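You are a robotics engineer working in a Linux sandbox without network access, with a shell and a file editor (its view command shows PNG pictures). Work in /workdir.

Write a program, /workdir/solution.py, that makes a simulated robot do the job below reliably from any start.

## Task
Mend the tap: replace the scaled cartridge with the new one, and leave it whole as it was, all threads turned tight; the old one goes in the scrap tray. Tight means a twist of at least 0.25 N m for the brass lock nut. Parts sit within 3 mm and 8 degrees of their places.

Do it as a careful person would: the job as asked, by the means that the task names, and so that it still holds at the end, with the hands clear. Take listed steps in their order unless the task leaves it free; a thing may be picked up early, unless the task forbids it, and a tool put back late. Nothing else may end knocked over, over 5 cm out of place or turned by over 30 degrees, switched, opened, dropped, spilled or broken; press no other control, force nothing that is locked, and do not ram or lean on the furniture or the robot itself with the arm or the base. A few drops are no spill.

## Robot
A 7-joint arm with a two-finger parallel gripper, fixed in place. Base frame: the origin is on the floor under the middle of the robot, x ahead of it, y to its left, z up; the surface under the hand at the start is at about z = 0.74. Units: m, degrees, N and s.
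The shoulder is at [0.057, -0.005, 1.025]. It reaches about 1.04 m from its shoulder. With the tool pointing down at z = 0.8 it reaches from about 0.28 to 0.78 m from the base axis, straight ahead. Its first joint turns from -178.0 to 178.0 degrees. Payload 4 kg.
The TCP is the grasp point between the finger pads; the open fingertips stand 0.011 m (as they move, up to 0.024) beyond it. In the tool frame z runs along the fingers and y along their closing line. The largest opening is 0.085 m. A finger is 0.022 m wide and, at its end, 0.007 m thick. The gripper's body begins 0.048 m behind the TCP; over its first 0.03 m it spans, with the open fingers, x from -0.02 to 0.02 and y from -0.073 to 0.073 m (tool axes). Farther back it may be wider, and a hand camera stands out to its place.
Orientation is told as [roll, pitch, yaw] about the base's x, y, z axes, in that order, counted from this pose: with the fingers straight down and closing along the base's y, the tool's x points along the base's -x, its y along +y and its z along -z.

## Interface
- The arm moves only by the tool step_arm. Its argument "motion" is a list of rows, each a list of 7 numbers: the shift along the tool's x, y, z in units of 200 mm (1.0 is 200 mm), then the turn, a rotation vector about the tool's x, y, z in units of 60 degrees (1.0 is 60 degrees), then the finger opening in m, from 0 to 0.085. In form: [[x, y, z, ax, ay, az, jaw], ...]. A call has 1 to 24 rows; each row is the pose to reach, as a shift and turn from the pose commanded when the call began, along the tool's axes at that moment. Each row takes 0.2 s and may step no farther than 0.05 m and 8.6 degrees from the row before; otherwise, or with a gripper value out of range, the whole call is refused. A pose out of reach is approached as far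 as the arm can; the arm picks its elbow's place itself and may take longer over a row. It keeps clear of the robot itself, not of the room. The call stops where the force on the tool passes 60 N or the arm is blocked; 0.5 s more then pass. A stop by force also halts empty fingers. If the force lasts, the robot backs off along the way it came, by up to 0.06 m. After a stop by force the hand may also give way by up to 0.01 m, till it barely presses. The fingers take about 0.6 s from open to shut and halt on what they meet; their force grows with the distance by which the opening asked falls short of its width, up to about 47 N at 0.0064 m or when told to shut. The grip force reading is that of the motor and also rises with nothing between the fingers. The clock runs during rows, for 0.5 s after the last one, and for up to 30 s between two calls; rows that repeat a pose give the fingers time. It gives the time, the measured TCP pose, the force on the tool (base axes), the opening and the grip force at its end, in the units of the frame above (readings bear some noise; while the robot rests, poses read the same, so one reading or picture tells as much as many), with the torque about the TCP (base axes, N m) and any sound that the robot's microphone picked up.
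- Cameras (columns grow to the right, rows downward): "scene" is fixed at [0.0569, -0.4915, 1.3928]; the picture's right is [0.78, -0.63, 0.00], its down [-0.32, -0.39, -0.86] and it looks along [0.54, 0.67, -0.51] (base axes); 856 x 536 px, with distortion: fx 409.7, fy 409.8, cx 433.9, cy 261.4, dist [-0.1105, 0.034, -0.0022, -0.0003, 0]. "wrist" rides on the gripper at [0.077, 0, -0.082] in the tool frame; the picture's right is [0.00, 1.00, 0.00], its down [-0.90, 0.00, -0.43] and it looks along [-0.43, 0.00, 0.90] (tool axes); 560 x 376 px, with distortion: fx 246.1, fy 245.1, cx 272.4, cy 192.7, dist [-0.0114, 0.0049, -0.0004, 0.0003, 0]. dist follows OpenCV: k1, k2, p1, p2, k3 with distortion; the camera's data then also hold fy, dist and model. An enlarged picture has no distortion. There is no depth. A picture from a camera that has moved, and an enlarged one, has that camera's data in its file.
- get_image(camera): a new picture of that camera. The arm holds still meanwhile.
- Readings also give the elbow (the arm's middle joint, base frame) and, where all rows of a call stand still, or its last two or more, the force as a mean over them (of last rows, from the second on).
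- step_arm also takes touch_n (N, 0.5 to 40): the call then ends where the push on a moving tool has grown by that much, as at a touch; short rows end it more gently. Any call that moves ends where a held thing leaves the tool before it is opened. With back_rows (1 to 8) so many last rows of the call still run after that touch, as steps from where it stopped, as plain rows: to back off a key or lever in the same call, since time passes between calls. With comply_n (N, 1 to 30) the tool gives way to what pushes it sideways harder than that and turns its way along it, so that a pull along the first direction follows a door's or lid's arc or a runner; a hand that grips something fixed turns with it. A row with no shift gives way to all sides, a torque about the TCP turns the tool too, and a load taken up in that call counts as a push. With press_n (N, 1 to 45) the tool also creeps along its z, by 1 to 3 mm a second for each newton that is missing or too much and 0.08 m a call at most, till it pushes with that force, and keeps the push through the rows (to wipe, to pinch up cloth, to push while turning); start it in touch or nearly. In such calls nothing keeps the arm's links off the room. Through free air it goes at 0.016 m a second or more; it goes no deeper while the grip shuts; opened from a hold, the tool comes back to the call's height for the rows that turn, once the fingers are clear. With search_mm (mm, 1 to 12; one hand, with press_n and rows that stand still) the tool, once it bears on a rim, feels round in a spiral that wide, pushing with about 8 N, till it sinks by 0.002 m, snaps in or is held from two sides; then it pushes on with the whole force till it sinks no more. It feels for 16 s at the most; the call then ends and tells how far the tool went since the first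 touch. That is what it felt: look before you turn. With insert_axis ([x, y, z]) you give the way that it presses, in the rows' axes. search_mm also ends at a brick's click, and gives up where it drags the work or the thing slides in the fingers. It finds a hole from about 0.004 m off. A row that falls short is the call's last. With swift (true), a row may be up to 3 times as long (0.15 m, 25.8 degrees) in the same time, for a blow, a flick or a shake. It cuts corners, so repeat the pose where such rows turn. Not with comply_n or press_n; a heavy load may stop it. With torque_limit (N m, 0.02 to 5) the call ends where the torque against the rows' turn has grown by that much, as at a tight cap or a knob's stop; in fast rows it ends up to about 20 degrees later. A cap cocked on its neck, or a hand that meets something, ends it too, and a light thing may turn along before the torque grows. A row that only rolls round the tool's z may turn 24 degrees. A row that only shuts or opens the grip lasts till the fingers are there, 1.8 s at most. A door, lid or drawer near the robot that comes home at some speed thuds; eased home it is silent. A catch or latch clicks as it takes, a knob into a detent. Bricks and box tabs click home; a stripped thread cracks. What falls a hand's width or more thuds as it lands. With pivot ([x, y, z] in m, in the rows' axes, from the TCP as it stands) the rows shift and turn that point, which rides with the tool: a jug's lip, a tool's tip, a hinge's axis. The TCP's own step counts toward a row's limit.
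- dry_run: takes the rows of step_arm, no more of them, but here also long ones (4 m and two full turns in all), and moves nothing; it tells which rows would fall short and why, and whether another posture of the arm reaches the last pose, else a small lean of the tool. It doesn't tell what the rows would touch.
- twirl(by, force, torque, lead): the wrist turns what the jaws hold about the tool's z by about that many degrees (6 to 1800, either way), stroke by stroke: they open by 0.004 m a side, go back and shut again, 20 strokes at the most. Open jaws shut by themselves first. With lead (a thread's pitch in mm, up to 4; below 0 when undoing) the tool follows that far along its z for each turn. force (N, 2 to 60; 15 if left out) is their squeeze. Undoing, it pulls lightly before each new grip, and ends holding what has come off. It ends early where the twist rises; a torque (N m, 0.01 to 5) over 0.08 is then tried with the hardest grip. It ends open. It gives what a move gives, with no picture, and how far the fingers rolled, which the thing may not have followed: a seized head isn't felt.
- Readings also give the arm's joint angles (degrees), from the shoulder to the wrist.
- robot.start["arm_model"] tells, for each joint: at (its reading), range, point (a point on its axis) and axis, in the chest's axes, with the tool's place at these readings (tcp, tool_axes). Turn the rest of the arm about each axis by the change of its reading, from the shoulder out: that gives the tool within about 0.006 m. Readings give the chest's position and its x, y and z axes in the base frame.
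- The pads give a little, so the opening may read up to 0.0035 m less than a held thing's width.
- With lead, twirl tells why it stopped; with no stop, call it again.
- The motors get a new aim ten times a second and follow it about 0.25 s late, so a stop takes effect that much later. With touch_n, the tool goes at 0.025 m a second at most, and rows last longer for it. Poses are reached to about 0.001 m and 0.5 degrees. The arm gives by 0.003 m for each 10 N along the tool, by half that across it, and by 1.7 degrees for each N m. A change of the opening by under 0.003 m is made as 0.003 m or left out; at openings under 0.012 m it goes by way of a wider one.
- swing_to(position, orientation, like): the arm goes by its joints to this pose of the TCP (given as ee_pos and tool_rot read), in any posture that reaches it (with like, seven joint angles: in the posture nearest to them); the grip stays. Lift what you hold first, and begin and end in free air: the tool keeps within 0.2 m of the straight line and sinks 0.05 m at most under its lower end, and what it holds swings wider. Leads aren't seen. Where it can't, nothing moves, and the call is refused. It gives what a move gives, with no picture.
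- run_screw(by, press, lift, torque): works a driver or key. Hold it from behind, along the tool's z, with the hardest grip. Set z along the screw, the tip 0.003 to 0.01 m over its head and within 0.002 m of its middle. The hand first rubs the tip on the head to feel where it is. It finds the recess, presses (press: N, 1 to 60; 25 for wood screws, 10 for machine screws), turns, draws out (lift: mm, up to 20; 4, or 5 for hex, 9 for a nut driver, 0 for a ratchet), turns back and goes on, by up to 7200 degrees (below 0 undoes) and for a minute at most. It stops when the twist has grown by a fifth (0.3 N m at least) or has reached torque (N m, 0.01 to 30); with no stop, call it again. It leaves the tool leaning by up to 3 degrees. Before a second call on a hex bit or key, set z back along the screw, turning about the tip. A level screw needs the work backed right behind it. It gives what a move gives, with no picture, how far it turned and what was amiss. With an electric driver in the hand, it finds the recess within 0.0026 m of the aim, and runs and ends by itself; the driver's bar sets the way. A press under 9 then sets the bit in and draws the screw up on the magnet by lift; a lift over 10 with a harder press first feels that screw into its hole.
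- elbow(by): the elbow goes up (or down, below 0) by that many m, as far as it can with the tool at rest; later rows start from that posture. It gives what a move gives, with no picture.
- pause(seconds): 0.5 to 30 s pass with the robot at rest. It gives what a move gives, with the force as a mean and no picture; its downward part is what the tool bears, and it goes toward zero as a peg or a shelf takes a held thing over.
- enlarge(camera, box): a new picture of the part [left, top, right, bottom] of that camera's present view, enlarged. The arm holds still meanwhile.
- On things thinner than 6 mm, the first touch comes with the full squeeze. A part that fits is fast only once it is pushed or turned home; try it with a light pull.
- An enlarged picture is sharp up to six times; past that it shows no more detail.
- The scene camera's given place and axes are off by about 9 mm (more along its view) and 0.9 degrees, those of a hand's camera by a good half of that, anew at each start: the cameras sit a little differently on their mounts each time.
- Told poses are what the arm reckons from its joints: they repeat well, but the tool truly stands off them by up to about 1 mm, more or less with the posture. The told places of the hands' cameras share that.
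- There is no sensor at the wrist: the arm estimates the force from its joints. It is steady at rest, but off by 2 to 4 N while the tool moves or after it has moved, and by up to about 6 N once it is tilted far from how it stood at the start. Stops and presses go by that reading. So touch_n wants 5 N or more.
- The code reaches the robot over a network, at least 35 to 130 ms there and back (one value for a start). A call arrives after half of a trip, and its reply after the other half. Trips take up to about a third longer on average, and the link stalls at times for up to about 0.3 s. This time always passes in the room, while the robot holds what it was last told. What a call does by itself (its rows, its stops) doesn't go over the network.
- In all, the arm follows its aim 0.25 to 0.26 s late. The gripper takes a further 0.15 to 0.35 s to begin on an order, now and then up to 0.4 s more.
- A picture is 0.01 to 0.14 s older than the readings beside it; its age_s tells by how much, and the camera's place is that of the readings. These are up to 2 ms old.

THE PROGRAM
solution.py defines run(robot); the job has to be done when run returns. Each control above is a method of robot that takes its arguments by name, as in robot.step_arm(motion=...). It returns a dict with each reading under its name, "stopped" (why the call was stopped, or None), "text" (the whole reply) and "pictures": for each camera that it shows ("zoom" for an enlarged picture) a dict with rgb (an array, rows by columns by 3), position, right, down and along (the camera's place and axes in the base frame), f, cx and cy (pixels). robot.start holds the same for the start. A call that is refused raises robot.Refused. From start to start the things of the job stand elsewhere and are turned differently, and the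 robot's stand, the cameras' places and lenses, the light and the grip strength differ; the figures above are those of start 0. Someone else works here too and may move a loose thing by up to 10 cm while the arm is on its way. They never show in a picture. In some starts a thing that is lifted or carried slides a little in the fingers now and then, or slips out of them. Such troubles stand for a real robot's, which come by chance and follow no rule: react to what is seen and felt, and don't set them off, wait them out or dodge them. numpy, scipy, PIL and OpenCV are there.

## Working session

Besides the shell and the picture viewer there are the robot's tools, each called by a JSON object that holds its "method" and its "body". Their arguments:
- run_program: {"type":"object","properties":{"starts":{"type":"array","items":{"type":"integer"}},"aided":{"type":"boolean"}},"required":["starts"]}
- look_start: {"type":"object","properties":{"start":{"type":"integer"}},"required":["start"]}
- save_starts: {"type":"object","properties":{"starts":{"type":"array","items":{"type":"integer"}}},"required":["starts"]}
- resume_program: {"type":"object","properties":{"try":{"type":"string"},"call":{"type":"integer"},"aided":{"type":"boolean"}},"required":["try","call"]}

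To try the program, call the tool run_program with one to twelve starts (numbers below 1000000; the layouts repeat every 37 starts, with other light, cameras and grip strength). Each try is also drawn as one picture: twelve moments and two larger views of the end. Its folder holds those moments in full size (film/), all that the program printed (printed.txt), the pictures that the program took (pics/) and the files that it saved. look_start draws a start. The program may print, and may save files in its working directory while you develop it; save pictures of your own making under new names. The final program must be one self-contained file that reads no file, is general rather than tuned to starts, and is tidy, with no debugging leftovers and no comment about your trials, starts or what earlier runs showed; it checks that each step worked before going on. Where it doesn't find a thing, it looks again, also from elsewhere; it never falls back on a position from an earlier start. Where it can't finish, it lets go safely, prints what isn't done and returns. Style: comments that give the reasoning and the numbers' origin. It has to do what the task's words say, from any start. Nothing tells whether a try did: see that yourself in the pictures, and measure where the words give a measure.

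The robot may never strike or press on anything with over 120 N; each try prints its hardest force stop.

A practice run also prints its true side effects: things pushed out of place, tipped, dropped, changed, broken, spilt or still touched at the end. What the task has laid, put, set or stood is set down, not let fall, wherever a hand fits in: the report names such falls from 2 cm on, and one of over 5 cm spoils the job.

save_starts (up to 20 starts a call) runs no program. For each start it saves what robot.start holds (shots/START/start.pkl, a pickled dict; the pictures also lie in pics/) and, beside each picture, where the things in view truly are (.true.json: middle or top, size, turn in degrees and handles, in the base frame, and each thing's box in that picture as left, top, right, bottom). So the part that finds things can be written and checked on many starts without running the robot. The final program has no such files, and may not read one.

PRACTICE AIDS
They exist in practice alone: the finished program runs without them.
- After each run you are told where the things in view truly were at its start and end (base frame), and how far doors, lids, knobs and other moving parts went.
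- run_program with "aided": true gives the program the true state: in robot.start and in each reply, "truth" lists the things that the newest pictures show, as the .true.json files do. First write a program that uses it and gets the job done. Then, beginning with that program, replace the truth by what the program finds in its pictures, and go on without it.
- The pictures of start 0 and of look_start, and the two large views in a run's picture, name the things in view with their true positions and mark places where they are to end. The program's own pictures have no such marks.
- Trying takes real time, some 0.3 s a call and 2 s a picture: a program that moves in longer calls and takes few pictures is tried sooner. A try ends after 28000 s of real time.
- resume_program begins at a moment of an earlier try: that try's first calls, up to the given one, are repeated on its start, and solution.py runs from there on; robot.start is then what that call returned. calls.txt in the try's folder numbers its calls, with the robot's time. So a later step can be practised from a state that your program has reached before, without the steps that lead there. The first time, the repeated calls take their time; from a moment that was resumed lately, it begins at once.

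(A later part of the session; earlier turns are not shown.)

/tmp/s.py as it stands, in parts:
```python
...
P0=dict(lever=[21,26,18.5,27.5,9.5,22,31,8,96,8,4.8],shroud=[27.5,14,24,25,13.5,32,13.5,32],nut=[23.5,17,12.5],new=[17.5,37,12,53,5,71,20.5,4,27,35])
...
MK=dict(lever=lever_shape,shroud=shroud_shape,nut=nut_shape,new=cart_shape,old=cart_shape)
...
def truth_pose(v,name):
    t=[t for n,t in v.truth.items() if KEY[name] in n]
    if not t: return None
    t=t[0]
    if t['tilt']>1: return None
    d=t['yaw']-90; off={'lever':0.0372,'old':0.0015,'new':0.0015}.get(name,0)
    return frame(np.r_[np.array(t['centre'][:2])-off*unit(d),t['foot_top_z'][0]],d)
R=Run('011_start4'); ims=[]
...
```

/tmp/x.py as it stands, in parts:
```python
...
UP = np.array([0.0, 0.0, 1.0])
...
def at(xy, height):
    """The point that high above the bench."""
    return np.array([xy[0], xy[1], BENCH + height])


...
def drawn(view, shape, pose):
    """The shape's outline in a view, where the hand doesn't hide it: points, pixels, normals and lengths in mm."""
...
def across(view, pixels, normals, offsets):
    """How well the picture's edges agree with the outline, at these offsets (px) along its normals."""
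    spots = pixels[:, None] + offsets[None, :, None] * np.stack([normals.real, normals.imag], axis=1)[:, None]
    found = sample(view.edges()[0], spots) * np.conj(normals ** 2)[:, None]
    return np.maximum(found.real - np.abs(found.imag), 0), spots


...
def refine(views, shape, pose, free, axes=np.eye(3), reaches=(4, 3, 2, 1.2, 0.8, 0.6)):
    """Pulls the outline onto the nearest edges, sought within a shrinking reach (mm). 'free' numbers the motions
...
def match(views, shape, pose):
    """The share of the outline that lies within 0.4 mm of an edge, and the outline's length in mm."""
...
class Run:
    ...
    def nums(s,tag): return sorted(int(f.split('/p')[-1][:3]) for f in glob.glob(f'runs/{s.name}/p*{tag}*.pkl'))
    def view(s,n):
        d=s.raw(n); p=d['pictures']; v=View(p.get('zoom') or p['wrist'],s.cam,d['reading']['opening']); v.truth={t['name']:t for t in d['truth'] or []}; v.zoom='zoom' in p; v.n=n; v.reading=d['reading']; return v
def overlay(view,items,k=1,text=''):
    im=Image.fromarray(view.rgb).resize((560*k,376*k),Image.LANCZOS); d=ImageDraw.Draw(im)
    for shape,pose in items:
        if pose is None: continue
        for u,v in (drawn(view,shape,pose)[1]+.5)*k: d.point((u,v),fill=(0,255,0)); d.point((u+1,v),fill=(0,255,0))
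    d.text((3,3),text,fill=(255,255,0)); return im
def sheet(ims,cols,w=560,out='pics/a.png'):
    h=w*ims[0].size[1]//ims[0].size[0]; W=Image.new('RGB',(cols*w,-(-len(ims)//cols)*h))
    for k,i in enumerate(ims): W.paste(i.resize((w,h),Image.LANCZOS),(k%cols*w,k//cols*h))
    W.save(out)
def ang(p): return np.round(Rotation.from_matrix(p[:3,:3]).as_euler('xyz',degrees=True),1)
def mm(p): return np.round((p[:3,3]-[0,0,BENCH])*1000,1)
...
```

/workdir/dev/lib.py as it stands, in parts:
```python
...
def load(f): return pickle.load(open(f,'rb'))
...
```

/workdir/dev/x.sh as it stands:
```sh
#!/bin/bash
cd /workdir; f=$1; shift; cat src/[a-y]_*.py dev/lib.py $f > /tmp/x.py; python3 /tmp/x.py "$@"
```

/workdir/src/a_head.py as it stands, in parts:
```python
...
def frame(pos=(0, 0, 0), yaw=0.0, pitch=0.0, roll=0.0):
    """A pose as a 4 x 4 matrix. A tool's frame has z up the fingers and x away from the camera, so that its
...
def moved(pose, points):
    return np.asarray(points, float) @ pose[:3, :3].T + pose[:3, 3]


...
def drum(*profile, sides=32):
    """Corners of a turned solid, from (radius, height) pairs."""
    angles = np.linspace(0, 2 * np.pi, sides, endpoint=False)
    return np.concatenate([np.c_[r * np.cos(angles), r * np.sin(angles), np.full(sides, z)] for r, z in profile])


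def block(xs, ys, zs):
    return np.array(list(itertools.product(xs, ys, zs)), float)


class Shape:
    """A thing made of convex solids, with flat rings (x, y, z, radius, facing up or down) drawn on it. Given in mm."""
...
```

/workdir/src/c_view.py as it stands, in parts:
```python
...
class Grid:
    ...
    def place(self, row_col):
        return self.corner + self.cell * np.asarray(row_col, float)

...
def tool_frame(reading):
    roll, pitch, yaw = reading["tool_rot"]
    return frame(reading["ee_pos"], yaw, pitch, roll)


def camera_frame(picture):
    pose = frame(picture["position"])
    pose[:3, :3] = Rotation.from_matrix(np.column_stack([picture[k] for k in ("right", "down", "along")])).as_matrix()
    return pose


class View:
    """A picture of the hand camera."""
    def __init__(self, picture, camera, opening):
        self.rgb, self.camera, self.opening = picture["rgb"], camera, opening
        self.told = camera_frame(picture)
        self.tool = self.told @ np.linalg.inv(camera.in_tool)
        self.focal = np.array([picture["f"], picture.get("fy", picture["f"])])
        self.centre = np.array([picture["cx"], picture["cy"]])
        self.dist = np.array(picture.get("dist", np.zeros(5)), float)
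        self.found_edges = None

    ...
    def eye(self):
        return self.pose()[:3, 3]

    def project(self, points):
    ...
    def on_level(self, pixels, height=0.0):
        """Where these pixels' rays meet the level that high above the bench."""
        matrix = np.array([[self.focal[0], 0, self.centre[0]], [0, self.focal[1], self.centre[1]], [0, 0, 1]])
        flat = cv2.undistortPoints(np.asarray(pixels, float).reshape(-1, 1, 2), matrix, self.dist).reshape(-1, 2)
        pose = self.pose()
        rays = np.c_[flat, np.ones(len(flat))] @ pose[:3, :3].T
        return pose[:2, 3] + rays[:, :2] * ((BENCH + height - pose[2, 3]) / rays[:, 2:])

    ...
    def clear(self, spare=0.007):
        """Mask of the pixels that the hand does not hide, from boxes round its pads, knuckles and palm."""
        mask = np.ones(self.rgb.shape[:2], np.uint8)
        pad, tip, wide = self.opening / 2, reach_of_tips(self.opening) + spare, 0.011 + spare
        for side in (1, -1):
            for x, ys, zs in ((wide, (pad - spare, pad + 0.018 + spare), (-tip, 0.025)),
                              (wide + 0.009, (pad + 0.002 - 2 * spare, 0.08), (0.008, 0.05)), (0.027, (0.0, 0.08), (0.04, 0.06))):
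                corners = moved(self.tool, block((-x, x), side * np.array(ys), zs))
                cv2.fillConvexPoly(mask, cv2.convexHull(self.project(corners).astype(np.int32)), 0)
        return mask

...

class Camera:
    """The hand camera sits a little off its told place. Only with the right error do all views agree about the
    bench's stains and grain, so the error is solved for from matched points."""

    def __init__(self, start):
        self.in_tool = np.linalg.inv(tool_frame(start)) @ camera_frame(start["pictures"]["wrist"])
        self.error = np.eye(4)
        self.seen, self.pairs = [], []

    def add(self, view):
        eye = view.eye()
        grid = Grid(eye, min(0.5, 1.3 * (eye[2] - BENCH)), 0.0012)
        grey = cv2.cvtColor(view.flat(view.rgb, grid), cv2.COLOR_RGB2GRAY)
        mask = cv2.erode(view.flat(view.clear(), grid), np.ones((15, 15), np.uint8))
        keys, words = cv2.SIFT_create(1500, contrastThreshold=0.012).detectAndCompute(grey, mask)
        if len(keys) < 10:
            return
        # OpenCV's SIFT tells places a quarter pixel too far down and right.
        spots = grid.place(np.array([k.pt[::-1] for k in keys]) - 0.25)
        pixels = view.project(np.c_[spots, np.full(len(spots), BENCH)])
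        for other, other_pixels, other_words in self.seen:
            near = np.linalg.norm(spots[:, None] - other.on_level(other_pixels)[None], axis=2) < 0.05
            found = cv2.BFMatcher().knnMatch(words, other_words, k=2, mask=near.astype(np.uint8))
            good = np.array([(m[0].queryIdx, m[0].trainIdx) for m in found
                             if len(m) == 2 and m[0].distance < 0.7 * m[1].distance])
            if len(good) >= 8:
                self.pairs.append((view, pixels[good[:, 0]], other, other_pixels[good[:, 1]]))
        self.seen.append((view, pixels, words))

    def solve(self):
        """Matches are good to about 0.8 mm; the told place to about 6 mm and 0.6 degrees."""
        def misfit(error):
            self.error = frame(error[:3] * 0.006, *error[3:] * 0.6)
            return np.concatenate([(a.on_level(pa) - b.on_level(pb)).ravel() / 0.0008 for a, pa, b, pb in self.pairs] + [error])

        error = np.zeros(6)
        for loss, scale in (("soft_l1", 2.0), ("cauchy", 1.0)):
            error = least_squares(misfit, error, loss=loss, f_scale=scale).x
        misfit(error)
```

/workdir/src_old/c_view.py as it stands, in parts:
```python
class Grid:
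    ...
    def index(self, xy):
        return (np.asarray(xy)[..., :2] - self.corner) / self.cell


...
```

View /workdir/pics/a.png

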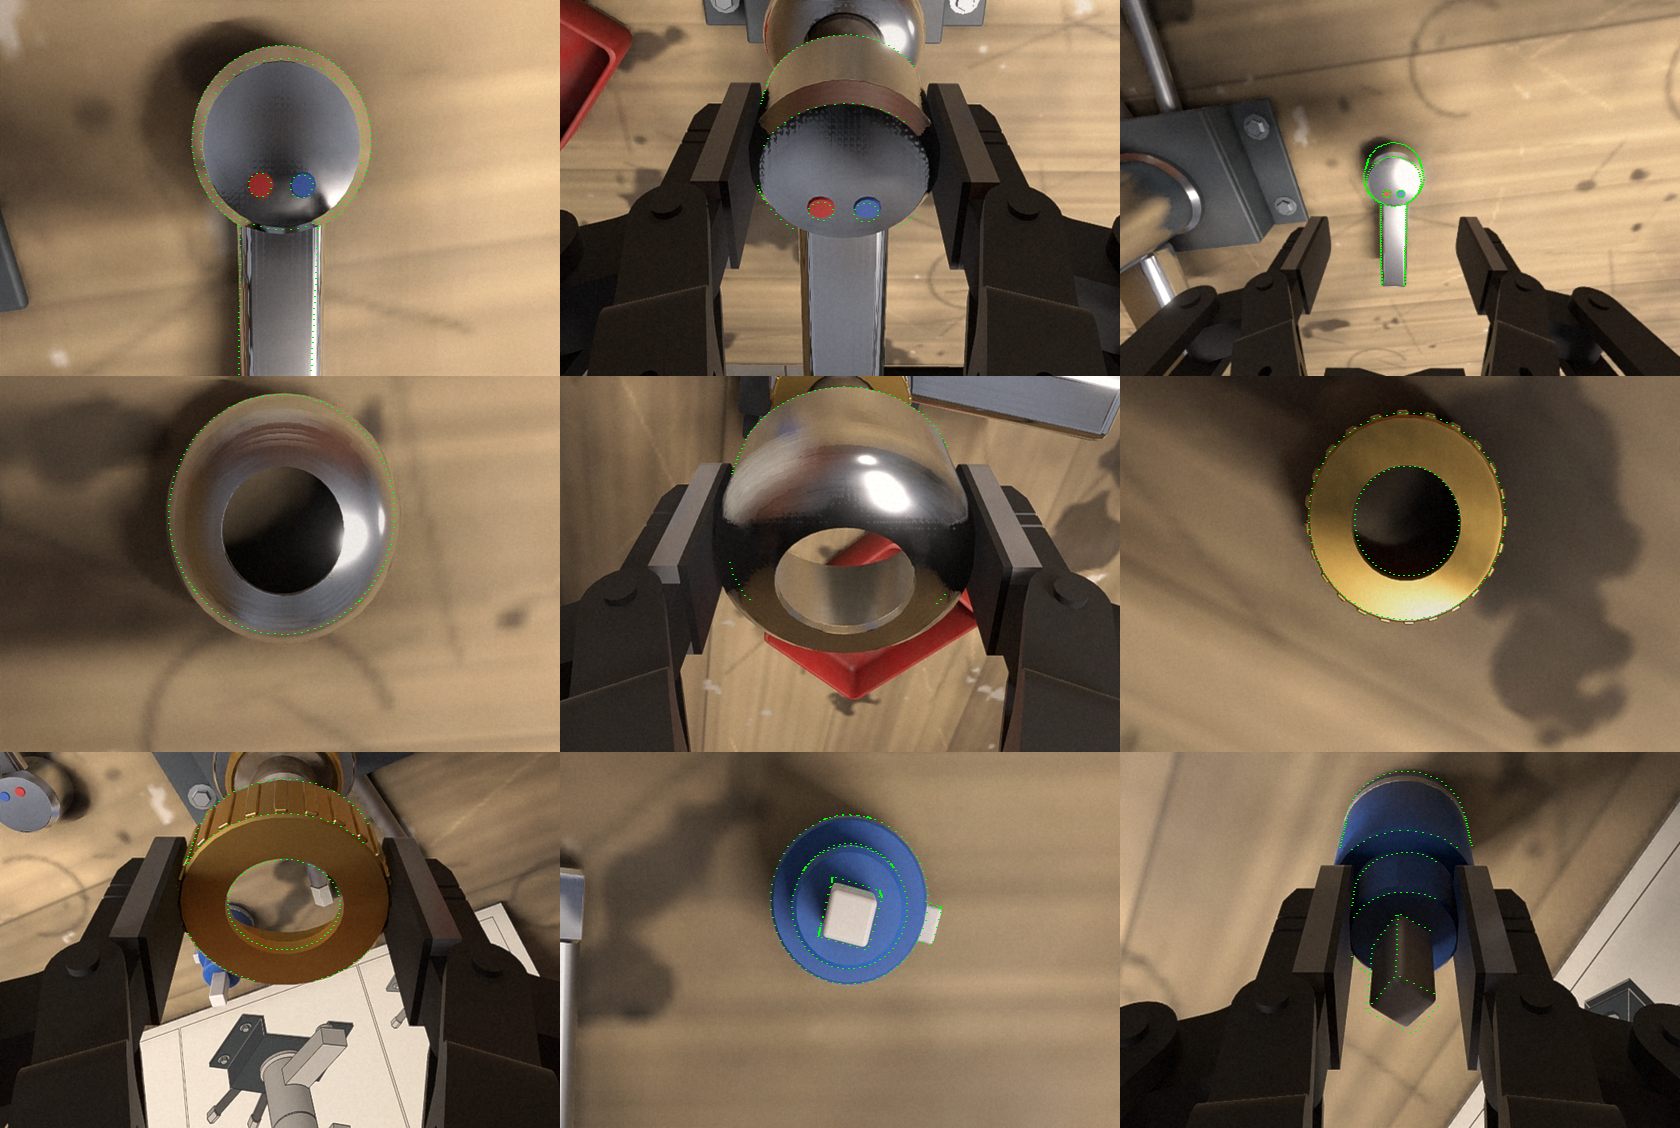

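```bash
cd /workdir; sed -i 's/(0.027, (0.0, 0.08), (0.04, 0.06))/(0.02, (0.0, 0.08), (0.047, 0.06))/' src/c_view.py
cat dev/shapes0.py - > /tmp/s.py <<'E'
for run in ('011_start4','011_start6','011_start13','011_start24'):
  for cal in ((2,4),(2,4,'low')):
    R0=Run(run,cal[:2]) if len(cal)==2 else Run(run,(2,4,R0.nums('all_put')[0])); R=R0
    out=[]
    for n in R.nums('pick'):
        v=R.view(n)
        if not v.zoom: continue
        for name in ('new','nut'):
            T=truth_pose(v,name)
            if T is None or np.linalg.norm(v.project(T[:3,3]+UP*0.02)-[280,188])>120: continue
            S=MK[name](P0[name]); p=refine([v],S,T,[0,1,5] if name=='new' else [0,1]); p=refine([v],S,p,[0,1,5] if name=='new' else [0,1])
            out.append(f"{n}{name} {np.round((v.tool[:3,:3].T@(mm(p)-mm(T)))[:2],1)}")
    print(run,len(cal),np.round(R.cam.error[:3,3]*1000,1),ang(R.cam.error),*out)
E
dev/x.sh /tmp/s.py
```

```text
011_start4 2 [2.  6.  3.9] [-0.6 -0.1 -0.2] 52new [-0.5  2.6] 54new [0.4 3.2] 65nut [-0.9  2.1] 67nut [-1.   1.8]
011_start4 3 [1.7 6.7 3.9] [-0.6 -0.1 -0.2] 52new [-0.1  2.3] 54new [1. 3.] 65nut [-0.5  1.8] 67nut [-0.3  1.5]
011_start6 2 [ 0.1 -4.5  0.4] [-0.4  0.6 -0.3] 52new [0.5 0.3] 54new [0.1 0.2] 65nut [1.4 0.1] 67nut [-0.7  0.6]
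011_start6 3 [ 0.7 -4.4  0.4] [-0.4  0.5 -0. ] 52new [0.5 0.6] 54new [0.2 0.4] 65nut [1.4 0.5] 67nut [-0.7  0.7]
011_start13 2 [ 4.3 -1.8 -0.5] [-0.3 -0.4  0.5] 52new [-0.4  1.4] 54new [0.9 0.7] 65nut [0.2 1.4] 67nut [0.5 1.8]
011_start13 3 [ 3.6 -1.3  0.6] [-0.2 -0.3  0.2] 52new [0.3 0.9] 54new [1.1 0.3] 65nut [0.8 1. ] 67nut [0.8 1.2]
011_start24 2 [-3.1 -3.3  0.4] [-0.2  0.3 -0.4] 48new [-1.3 -1. ]
011_start24 3 [-3.1 -4.  -0. ] [-0.3  0.3 -0.3] 48new [-1.2 -0.7]
```

```bash
cd /workdir; python3 - <<'E'
s=open('src/c_view.py').read()
s=s.replace('''        mask = np.ones(self.rgb.shape[:2], np.uint8)
        pad,''','''        mask = np.ones(self.rgb.shape[:2], np.uint8)
        if self.opening is None:
            return mask
        pad,''')
open('src/c_view.py','w').write(s)
E
cat dev/shapes0.py - > /tmp/s.py <<'E'
PADS=Shape([block((-11,11),(s*42.5,s*49.5),(-11,20)) for s in(1,-1)])
ims=[]
for run in ('011_start4','011_start6','011_start13','011_start24'):
    R=Run(run); out=[]
    for n in (0,2,4):
        v=R.view(n); v.opening=None
        p=refine([v],PADS,v.tool,[0,1,2],v.tool[:3,:3]); q=np.linalg.inv(v.tool)@p
        out.append(f"{np.round(q[:3,3]*1000,1)} {match([v],PADS,p)[0]:.2f}")
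    ims.append(overlay(v,[(PADS,p)],3).crop((300,620,1380,1020)))
    print(run,*out)
sheet(ims,2,800)
E
dev/x.sh /tmp/s.py
```

```text
011_start4 [-0.5  2.1 -0.4] 0.33 [-1.2  2.2 -0.4] 0.36 [-1.7  1.9  5.6] 0.38
011_start6 [-0.5 -0.3  0.1] 0.34 [ 0.2 -0.2 -0.1] 0.42 [-0.2 -0.1  0.2] 0.38
011_start13 [-0.9  0.6  0.7] 0.35 [-0.7  0.6  1. ] 0.35 [-0.5  0.7  0.7] 0.39
011_start24 [-0.2  0.3 -0.8] 0.33 [-0.1  0.4 -0.3] 0.38 [-0.1  0.5 -0.4] 0.39
```

View /workdir/pics/a.png

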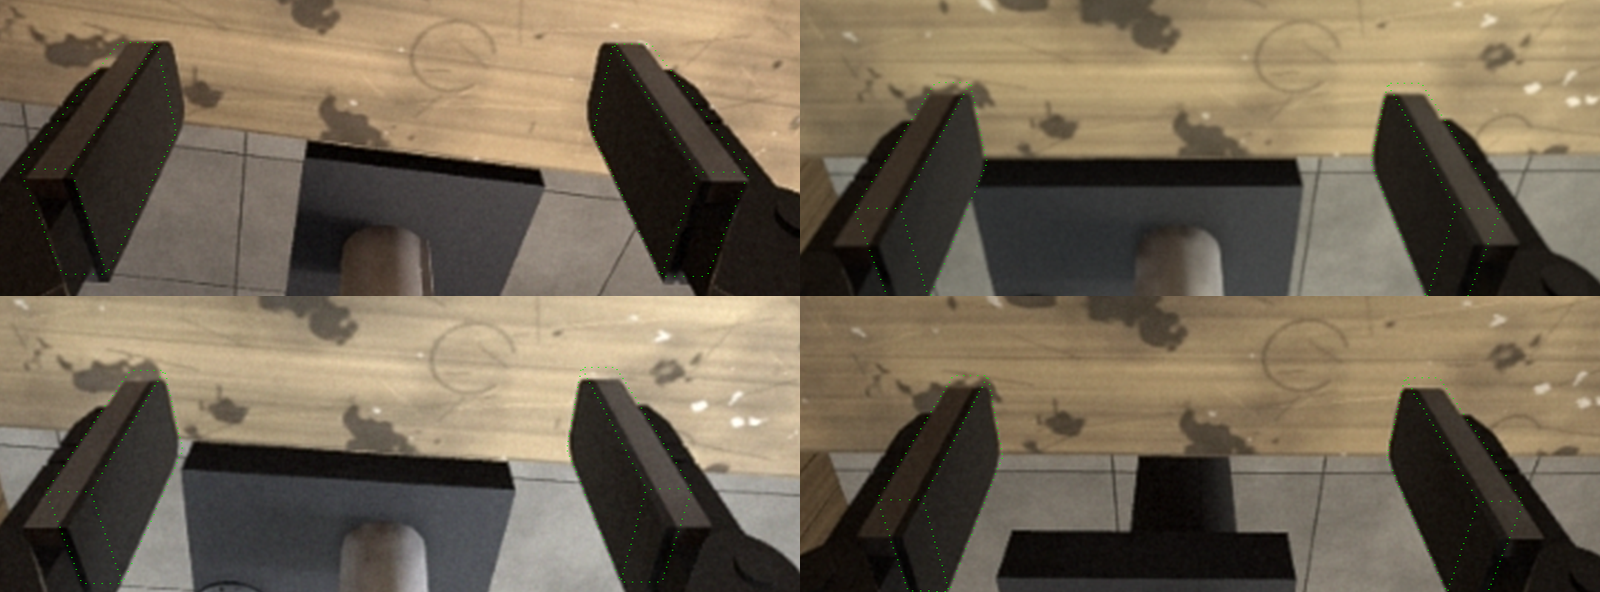

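```bash
cd /workdir; python3 - <<'E'
s=open('src/c_view.py').read()
a=s.index('class Camera:')
cam='''class Camera:
    """The hand camera sits a little off its told place. Only with the right error do all views agree about the
    bench's stains and grain, and do the open pads show where they are."""

    def __init__(self, start):
        self.in_tool = np.linalg.inv(tool_frame(start)) @ camera_frame(start["pictures"]["wrist"])
        self.error = np.eye(4)
        self.seen, self.pairs = [], []

'''+s[s.index('    def add(self, view):'):s.index('    def solve(self):')]+'''    def solve(self):
        """Matches are good to about 0.8 mm; the told place to about 6 mm and 0.6 degrees."""
        def misfit(error, pads=None):
            self.error = frame(error[3:] * 0.006 if pads is None else (0, 0, 0), *error[:3] * 0.6)
            if pads is not None:
                self.error[:3, 3] = np.linalg.inv(self.in_tool)[:3, 3] - self.error[:3, :3] @ pads
            return np.concatenate([(a.on_level(pa) - b.on_level(pb)).ravel() / 0.0008 for a, pa, b, pb in self.pairs] + [error])

        rough = least_squares(misfit, np.zeros(6), loss="soft_l1", f_scale=2.0).x
        misfit(rough)
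        # The bench leaves the camera's shift unsure by 2 mm. The pads pin it, and the bench then tells the turn alone.
        pads = []
        for view, _, _ in self.seen:
            bare = View(view.picture, self, None)
            pose = refine([bare], PADS, view.tool, [0, 1, 2], reaches=(4, 4, 3, 2, 1.2, 1))
            pads.append(moved(np.linalg.inv(view.pose()), pose[:3, 3]))
        pads = np.median(pads, axis=0)
        misfit(least_squares(misfit, rough[:3], loss="cauchy", args=(pads,)).x, pads)


'''
s=s[:a].replace('self.rgb, self.camera, self.opening = picture["rgb"], camera, opening','self.picture, self.rgb, self.camera, self.opening = picture, picture["rgb"], camera, opening')
open('src/c_view.py','w').write(s); open('src/e_camera.py','w').write(cam)
open('src/b_things.py','w').write('PADS = Shape([block((-11, 11), (side * 42.5, side * 49.5), (-10.7, 26.8)) for side in (1, -1)])\n\n\n')
E
cat dev/shapes0.py - > /tmp/s.py <<'E'
for run in ('011_start4','011_start6','011_start13','011_start24'):
    R=Run(run); out=[]
    for n in R.nums('pick'):
        v=R.view(n)
        if not v.zoom: continue
        for name in ('new','nut'):
            T=truth_pose(v,name)
            if T is None or np.linalg.norm(v.project(T[:3,3]+UP*0.02)-[280,188])>120: continue
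            S=MK[name](P0[name]); p=refine([v],S,T,[0,1,5] if name=='new' else [0,1]); p=refine([v],S,p,[0,1,5] if name=='new' else [0,1])
            out.append(f"{n}{name} {np.round((v.tool[:3,:3].T@(mm(p)-mm(T)))[:2],1)}")
    print(run,np.round(R.cam.error[:3,3]*1000,1),ang(R.cam.error),*out)
E
dev/x.sh /tmp/s.py
```

```text
011_start4 [-0.8  7.1  3.4] [-0.5  0.1 -0.2] 52new [-0.1  0.8] 54new [1.4 1.1] 65nut [-0.2  0. ] 67nut [ 0.2 -0.2]
011_start6 [ 1.2 -5.1  6.8] [-0.4  0.3  0.3] 52new [1.3 0.9] 54new [-0.7  0.7] 65nut [1.8 0.9] 67nut [-3.6  0.4]
011_start13 [ 3.4 -1.3  0.2] [-0.2 -0.3  0.3] 52new [0.2 0.7] 54new [1.2 0.1] 65nut [0.7 0.9] 67nut [0.8 1. ]
011_start24 [-3.7 -2.8 -0.3] [-0.1  0.4 -0.5] 48new [-1.3 -0.4]
```

```bash
cd /workdir; python3 - <<'E'
s=open('src/e_camera.py').read()
s=s.replace('pose = refine([bare], PADS, view.tool, [0, 1, 2], reaches=(4, 4, 3, 2, 1.2, 1))','pose = refine([bare], PADS, view.tool, [0, 1], view.pose()[:3, :3], reaches=(4, 3, 2, 1))\n            pose = refine([bare], PADS, pose, [0, 1, 2], reaches=(1, 1))')
open('src/e_camera.py','w').write(s)
E
cat dev/shapes0.py - > dev/fitshape.py <<'E'
from scipy.optimize import minimize
runs=[Run(r) for r in ('011_start4','011_start6','011_start13')]
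for R in runs: print(np.round(R.cam.error[:3,3]*1000,1),ang(R.cam.error))
def shroud_shape(p):
    R,h1,r2,h2,r3,h3,rh,hh,r4,h4=p
    return Shape([drum((R,0),(R,h1),(r2,h2),(r4,h4),(r3,h3),(rh,hh))],[(0,0,hh,rh,1)])
def lever_shape(p):
    h1,h2,r2,hd,w,z0,z1,t,L,dx,dy=p
    hub=drum((21,0),(21,h1),(r2,h2))
    arm=np.array([[x,y,z-k] for x,z in((12,z0),(L,z1)) for y in(-w,w) for k in(0,t)])
    return Shape([hub,arm],[(dx,dy,hd,2.6,1),(dx,-dy,hd,2.6,1)])
MK.update(shroud=shroud_shape,lever=lever_shape)
P0.update(shroud=[27.5,16,26,22,18,30.5,14,32,23,27],lever=[20,26,18.3,27.5,9.7,21,31,8,96,8,4.8])
name=sys.argv[1]; obs=[]
for R in runs:
    for n in R.nums(''):
        v=R.view(n)
        if n==0: continue
        T=truth_pose(v,name)
        if T is None: continue
        if T[2,3]>0.76 and T[2,3]<{'lever':0,'shroud':0.87,'nut':0.86}.get(name,0.85) : continue
        px=v.project(T[:3,3]+UP*0.015); sc=v.focal[0]*MM/np.linalg.norm(T[:3,3]-v.eye())
        if sc<(1.3 if name=='lever' else 1.6) or abs(px[0]-280)>200 or abs(px[1]-188)>150: continue
        obs.append([v,T,R.name])
free=[0,1,2,5] if name in('lever','new','old') else [0,1,2]
p=np.array(P0[name],float)
for it in range(4):
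    S=MK[name](p)
    for o in obs: o[1]=refine([o[0]],S,o[1],free if o[1][2,3]>0.76 else [k for k in free if k!=2])
    ok=[o for o in obs if match([o[0]],S,o[1])[0]>0.25]
    def sc(p):
        S=MK[name](p); tot=0
        for v,T,_ in ok:
            _,px,nn,L=drawn(v,S,T); o=np.linspace(-4,4,17); a,sp=across(v,px,nn,o); tot+=L@(a*np.exp(-(o/2)**2)).max(1)/L.sum()
        return tot/len(ok)
    base=sc(p)
    for k in range(len(p)):
        for d in ((2,1,0.5) if it<2 else (1,0.5,0.25)):
            for sg in(1,-1):
                q=p.copy(); q[k]+=sg*d
                try: s_=sc(q)
                except Exception: continue
                if s_>base+0.0005: base,p=s_,q
    print(it,len(ok),len(obs),round(base,3),p.tolist(),flush=True)
S=MK[name](p); sel=ok[::max(1,len(ok)//6)][:6]
sheet([overlay(v,[(S,T)],1,f'{r} {v.n}') for v,T,r in sel],6,400,f'pics/fit_{name}.png')
E
for n in lever shroud; do cat src/[a-y]_*.py dev/lib.py dev/fitshape.py > /tmp/x_$n.py; python3 /tmp/x_$n.py $n > /tmp/o_$n 2>&1 & done; wait; for n in nut new; do cat src/[a-y]_*.py dev/lib.py dev/fitshape.py > /tmp/x_$n.py; python3 /tmp/x_$n.py $n > /tmp/o_$n 2>&1 & done; wait; head -3 /tmp/o_nut; tail -qn2 /tmp/o_lever /tmp/o_shroud /tmp/o_nut /tmp/o_new; python3 -c "
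from PIL import Image
ims=[Image.open(f'pics/fit_{n}.png') for n in('lever','shroud','nut','new')]
W=Image.new('RGB',(2000,268*4))
for k,i in enumerate(ims): W.paste(i,(0,268*k))
W.save('pics/a.png')"
```

```text
[-0.6  7.8  3.8] [-0.5  0.1 -0.2]
[-0.3 -5.3  4. ] [-0.4  0.6 -0.4]
[ 3.3 -1.2  0.5] [-0.2 -0.3  0.3]
2 18 18 0.519 [21.5, 26.0, 18.3, 25.5, 9.7, 21.5, 30.5, 8.0, 96.0, 8.0, 4.8]
3 18 18 0.521 [21.5, 26.0, 18.3, 25.5, 9.7, 21.5, 30.5, 8.0, 96.0, 8.0, 4.8]
2 14 16 0.432 [27.5, 18.0, 26.0, 23.25, 18.5, 30.5, 13.5, 32.5, 23.0, 27.0]
3 14 16 0.432 [27.5, 18.0, 26.0, 23.25, 18.5, 30.5, 13.5, 32.5, 23.0, 27.0]
2 12 12 0.557 [23.0, 17.5, 13.0]
3 12 12 0.557 [23.0, 17.5, 13.0]
2 9 9 0.499 [17.25, 35.75, 12.0, 50.75, 4.25, 70.5, 20.5, 4.0, 27.0, 34.0]
3 9 9 0.505 [17.25, 35.75, 12.0, 50.75, 4.25, 70.25, 20.75, 4.0, 27.0, 34.0]
```

View /workdir/pics/a.png

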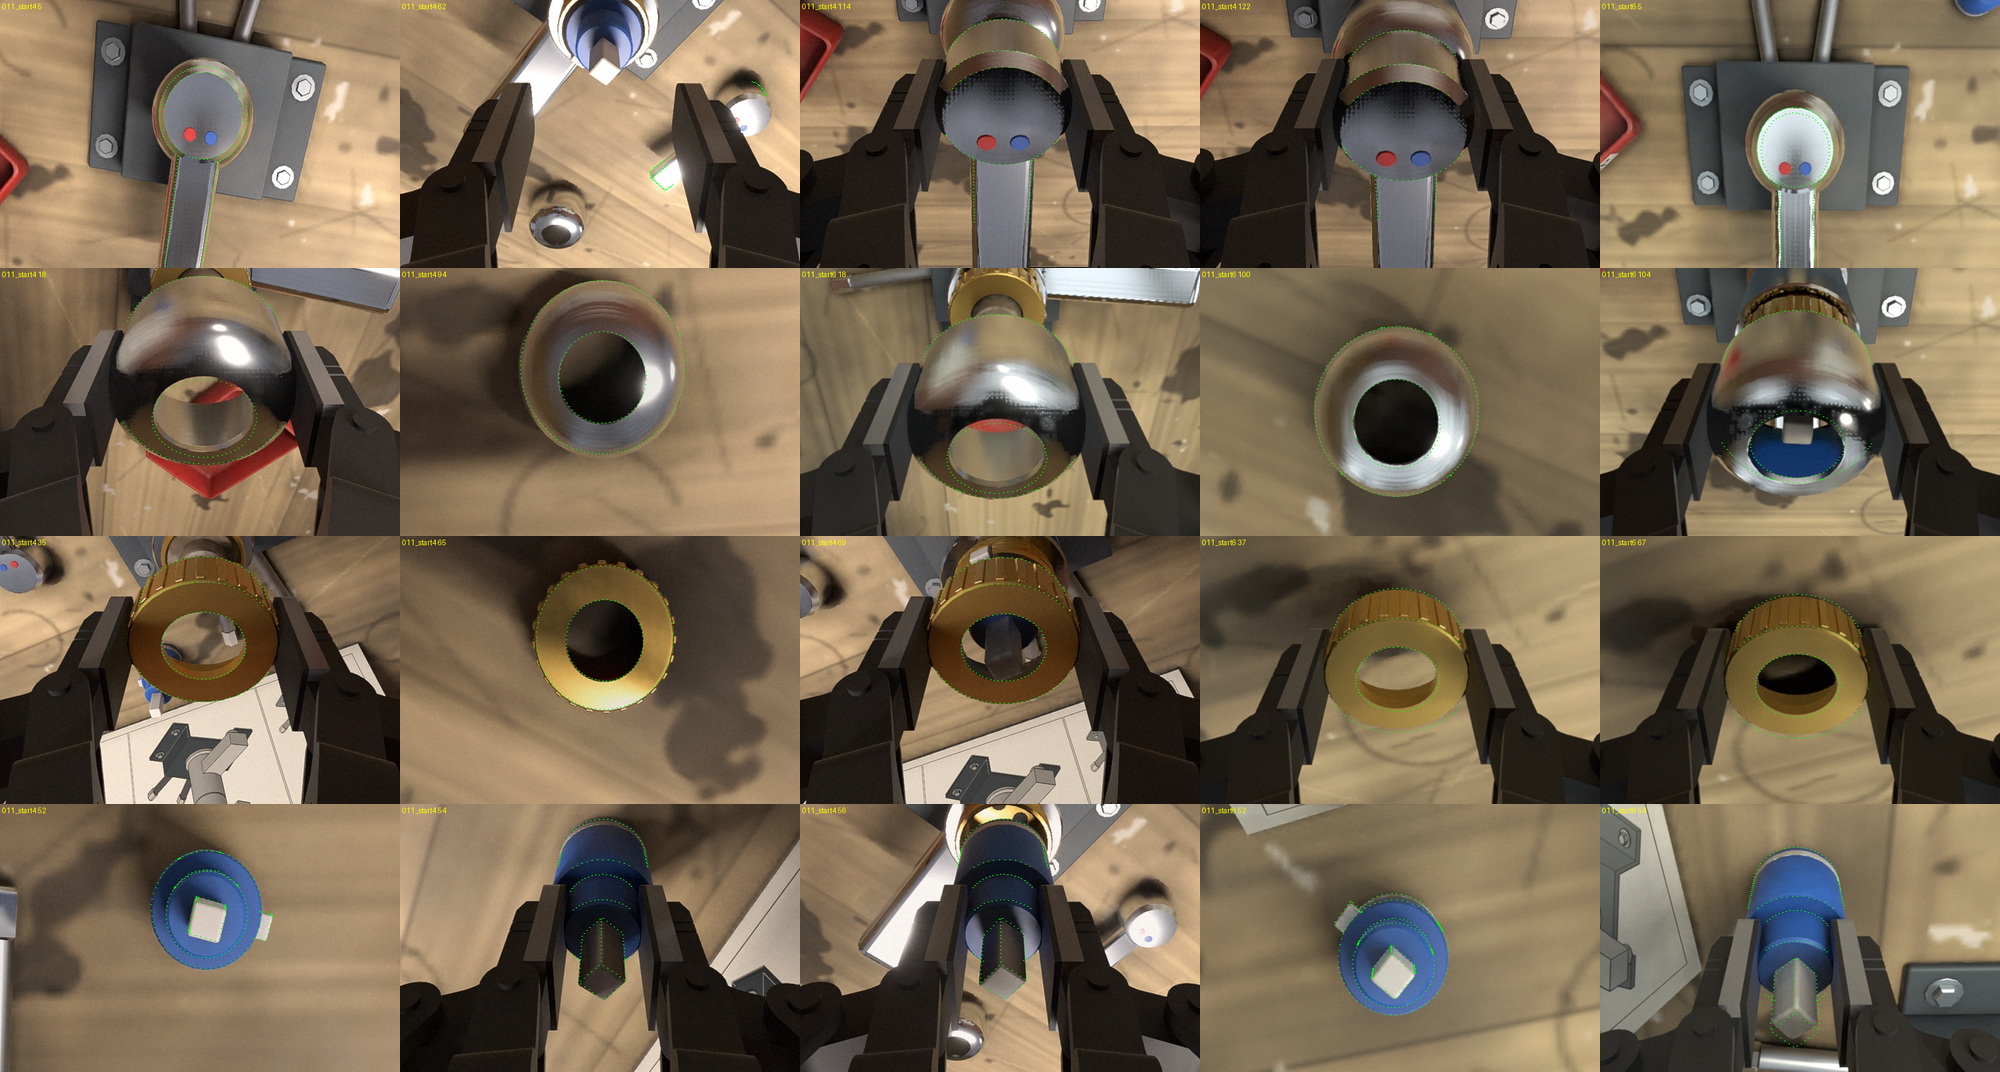

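```bash
cd /workdir; python3 - <<'E'
s=open('src/e_camera.py').read()
s=s.replace('''
            pose = refine([bare], PADS, pose, [0, 1, 2], reaches=(1, 1))''','').replace('reaches=(4, 3, 2, 1))','reaches=(4, 3, 2, 1, 1))')
open('src/e_camera.py','w').write(s)
E
cat >> dev/lib.py <<'E'
class Run10(Run):
    def __init__(s,k):
        s.name=f'010_start{k}'; s.start=load(f'runs/{s.name}/vA.pkl'); s.cam=Camera(s.start); s.T={}
        for n in 'ABC': s.cam.add(s.view(n))
        s.cam.solve()
    def view(s,n):
        d=load(f'runs/{s.name}/v{n}.pkl'); p=d['pictures']; v=View(p.get('zoom') or p['wrist'],s.cam,0.085); v.truth={t['name']:t for t in d['truth'] or []}; s.T.update(v.truth); v.n=n; return v
E
cat dev/shapes0.py - > /tmp/s.py <<'E'
def plate(p):
    a,b,c,h,d,t,bx,by,bz,br,a2,b2=p
    return Shape([block((-a,b),(-c,c),(t,h)),block((-a2,b2),(-d,d),(0,t)),drum((24,h),(24,105)),drum((27.5,105),(27.5,125),(21,137),(21,167))],[(x*bx,y*by,bz,br,1) for x in(1,-1) for y in(1,-1)])
obs=[]
for k in (4,11,24,32,13,6):
    R=Run10(k); t=R.T['chrome dome shroud']; T=frame(at(t['centre'],0),R.T['chrome mixer lever']['yaw']-90)
    obs.append([[R.view(n) for n in('Cz','Dz','B','D')],T])
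p=np.array([40,40,43,25,65,4,26,55,6,6.5,40,40.])
for it in range(4):
    S=plate(p)
    for o in obs: o[1]=refine(o[0][:1],S,o[1],[0,1,5],reaches=(2,1.5,1))
    def sc(p):
        S=plate(p); tot=0
        for vs,T in obs:
          for v in vs:
            _,px,nn,L=drawn(v,S,T)
            if len(L)<5: continue
            w=2 if it else 4; o=np.linspace(-2*w,2*w,17); a,sp=across(v,px,nn,o); tot+=L@((a*np.exp(-(o/w)**2)).max(1)-0.15)/1000
        return tot/len(obs)
    base=sc(p)
    for k in range(len(p)):
        for d in ((6,3,1.5) if it<2 else (1,0.5)):
            for sg in(1,-1):
                q=p.copy(); q[k]+=sg*d
                try: s_=sc(q)
                except Exception: continue
                if s_>base+0.0005: base,p=s_,q
    print(it,round(base,3),p.tolist(),flush=True)
S=plate(p)
sheet([overlay(v,[(S,T)]) for vs,T in (obs[0],obs[3]) for v in (vs[0],vs[2],vs[3])],3,640)
E
dev/x.sh /tmp/s.py
```

```text
0 1.109 [49.0, 50.5, 53.5, 32.5, 59.0, 7.0, 26.0, 53.5, 6.0, 6.5, 50.5, 50.5]
1 0.964 [47.5, 50.5, 53.5, 32.5, 59.0, 7.0, 27.5, 53.5, 1.5, 6.5, 52.0, 50.5]
2 1.102 [48.0, 50.0, 54.0, 31.5, 58.5, 7.5, 27.5, 53.5, 1.5, 6.5, 51.0, 49.5]
3 1.196 [48.0, 50.0, 54.0, 31.0, 58.5, 7.5, 27.5, 53.0, 1.5, 6.5, 50.5, 49.5]
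```

View /workdir/pics/a.png

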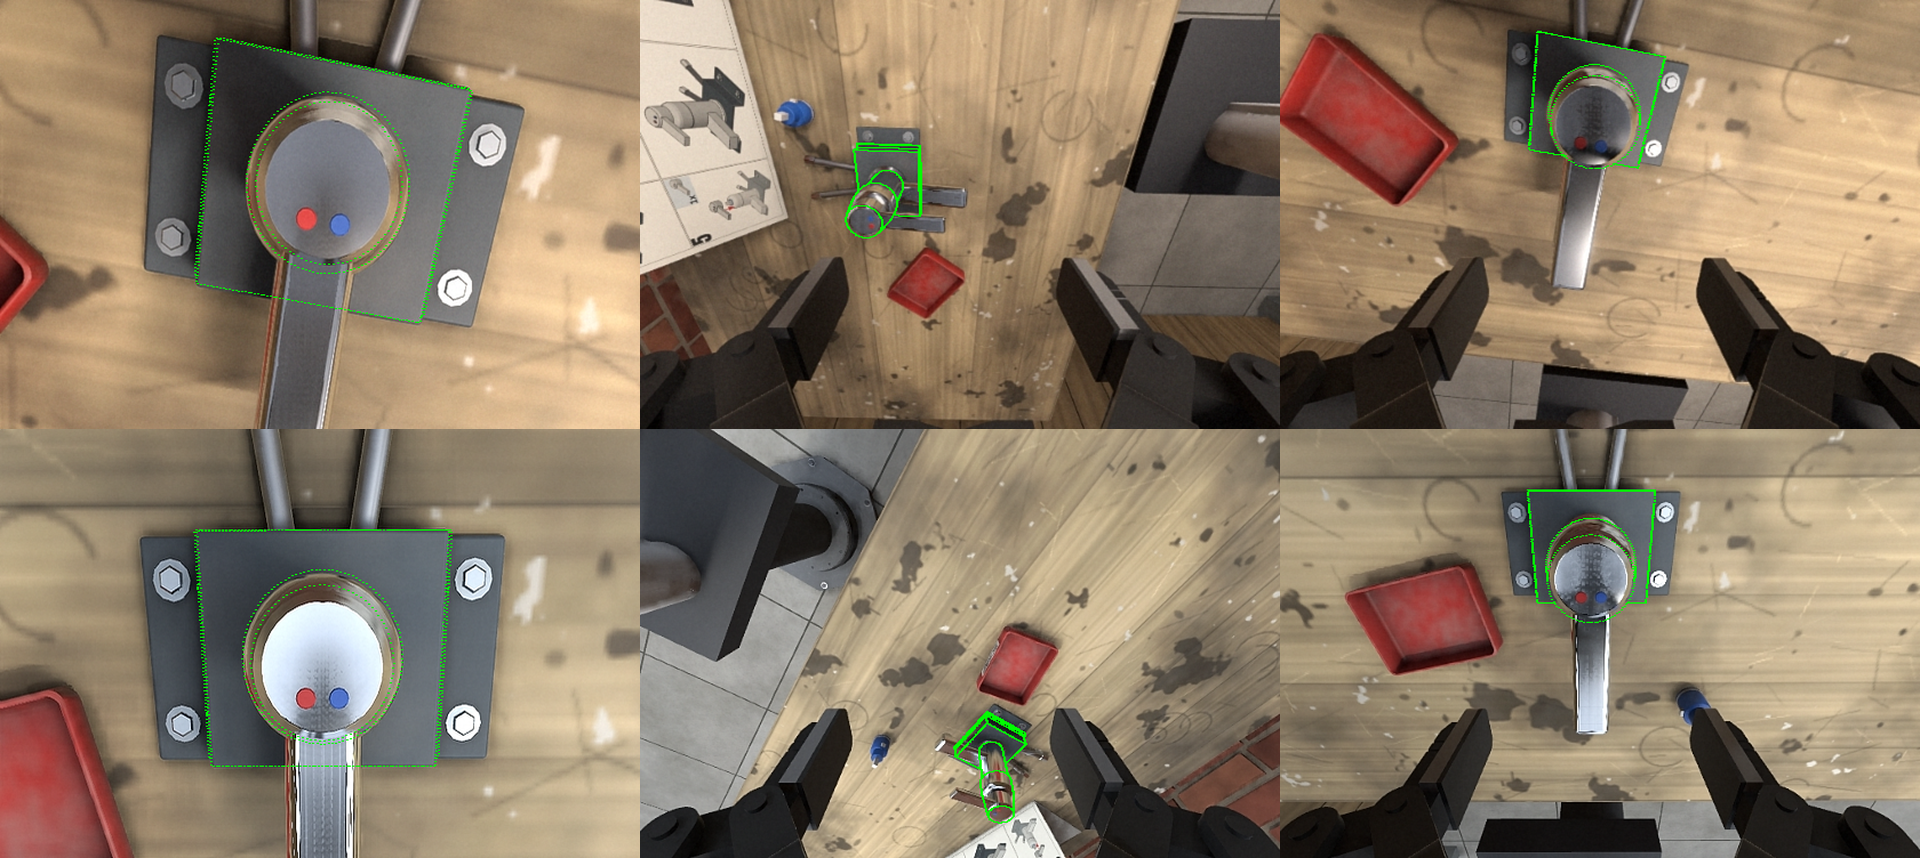

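```bash
cd /workdir; python3 - <<'E'
s=open('/tmp/s.py').read()
a=s.index('def plate(p)'); b=s.index('obs=[]')
s=s[:a]+'''def plate(p):
    a,c,h,d,t,bx,by,bz,br,sw,sL,s0,s1,st,hy0,hy1,hL,hz,rb=p
    return Shape([block((-a,a),(-c,c),(t,h)),block((-a,a),(-d,d),(0,t)),drum((rb,h),(rb,105)),drum((27.5,105),(27.5,125),(21,137),(21,167)),
      np.array([[x,y,z-k] for x,z in((20,s0),(sL,s1)) for y in(-sw,sw) for k in(0,st)]),
      np.array([[x,y,z-k+141] for x,z in((12,21.5),(96,30.5)) for y in(-9.7,9.7) for k in(0,8)])]
      +[np.array([[x,sg*y+w,hz+k] for x,y in((-a,hy0),(-hL,hy1)) for w,k in drum((5,0),sides=12)[:,:2]]) for sg in(1,-1)],[(x*bx,y*by,bz,br,1) for x in(1,-1) for y in(1,-1)])
'''+s[b:]
s=s.replace("p=np.array([40,40,43,25,65,4,26,55,6,6.5,40,40.])","p=np.array([50,55,30,85,5,33,71,6.5,8.5,12,115,70,90,14,15,30,130,12,25.])").replace("('Cz','Dz','B','D')","('Cz','Dz','B','D','A','E')").replace("(vs[0],vs[2],vs[3])","(vs[0],vs[2],vs[5])").replace("range(4)","range(5)").replace("if it<2","if it<3")
open('/tmp/s.py','w').write(s)
E
dev/x.sh /tmp/s.py
```

```text
0 4.626 [48.5, 55.0, 28.5, 85.0, 2.0, 31.5, 71.0, 6.5, 8.5, 15.0, 121.0, 68.5, 87.0, 5.0, 18.0, 31.5, 134.5, 4.5, 29.5]
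1 4.16 [50.0, 55.0, 27.0, 85.0, 2.0, 31.5, 71.0, 6.5, 8.5, 15.0, 121.0, 65.5, 84.0, 2.0, 19.5, 33.0, 137.5, 4.5, 29.5]
2 4.27 [50.0, 55.0, 27.0, 85.0, 2.0, 31.5, 71.0, 6.5, 8.5, 16.5, 121.0, 65.5, 82.5, 2.0, 19.5, 33.0, 137.5, 4.5, 29.5]
3 4.406 [50.0, 55.0, 26.5, 85.0, 2.0, 32.0, 71.0, 5.5, 9.0, 16.0, 121.0, 65.5, 84.0, 1.5, 19.5, 33.0, 137.0, 4.5, 29.5]
4 4.419 [50.0, 55.0, 26.5, 85.0, 2.0, 32.0, 71.0, 5.5, 9.0, 16.0, 121.0, 67.0, 84.0, 1.5, 19.5, 33.0, 137.0, 4.5, 29.5]
```

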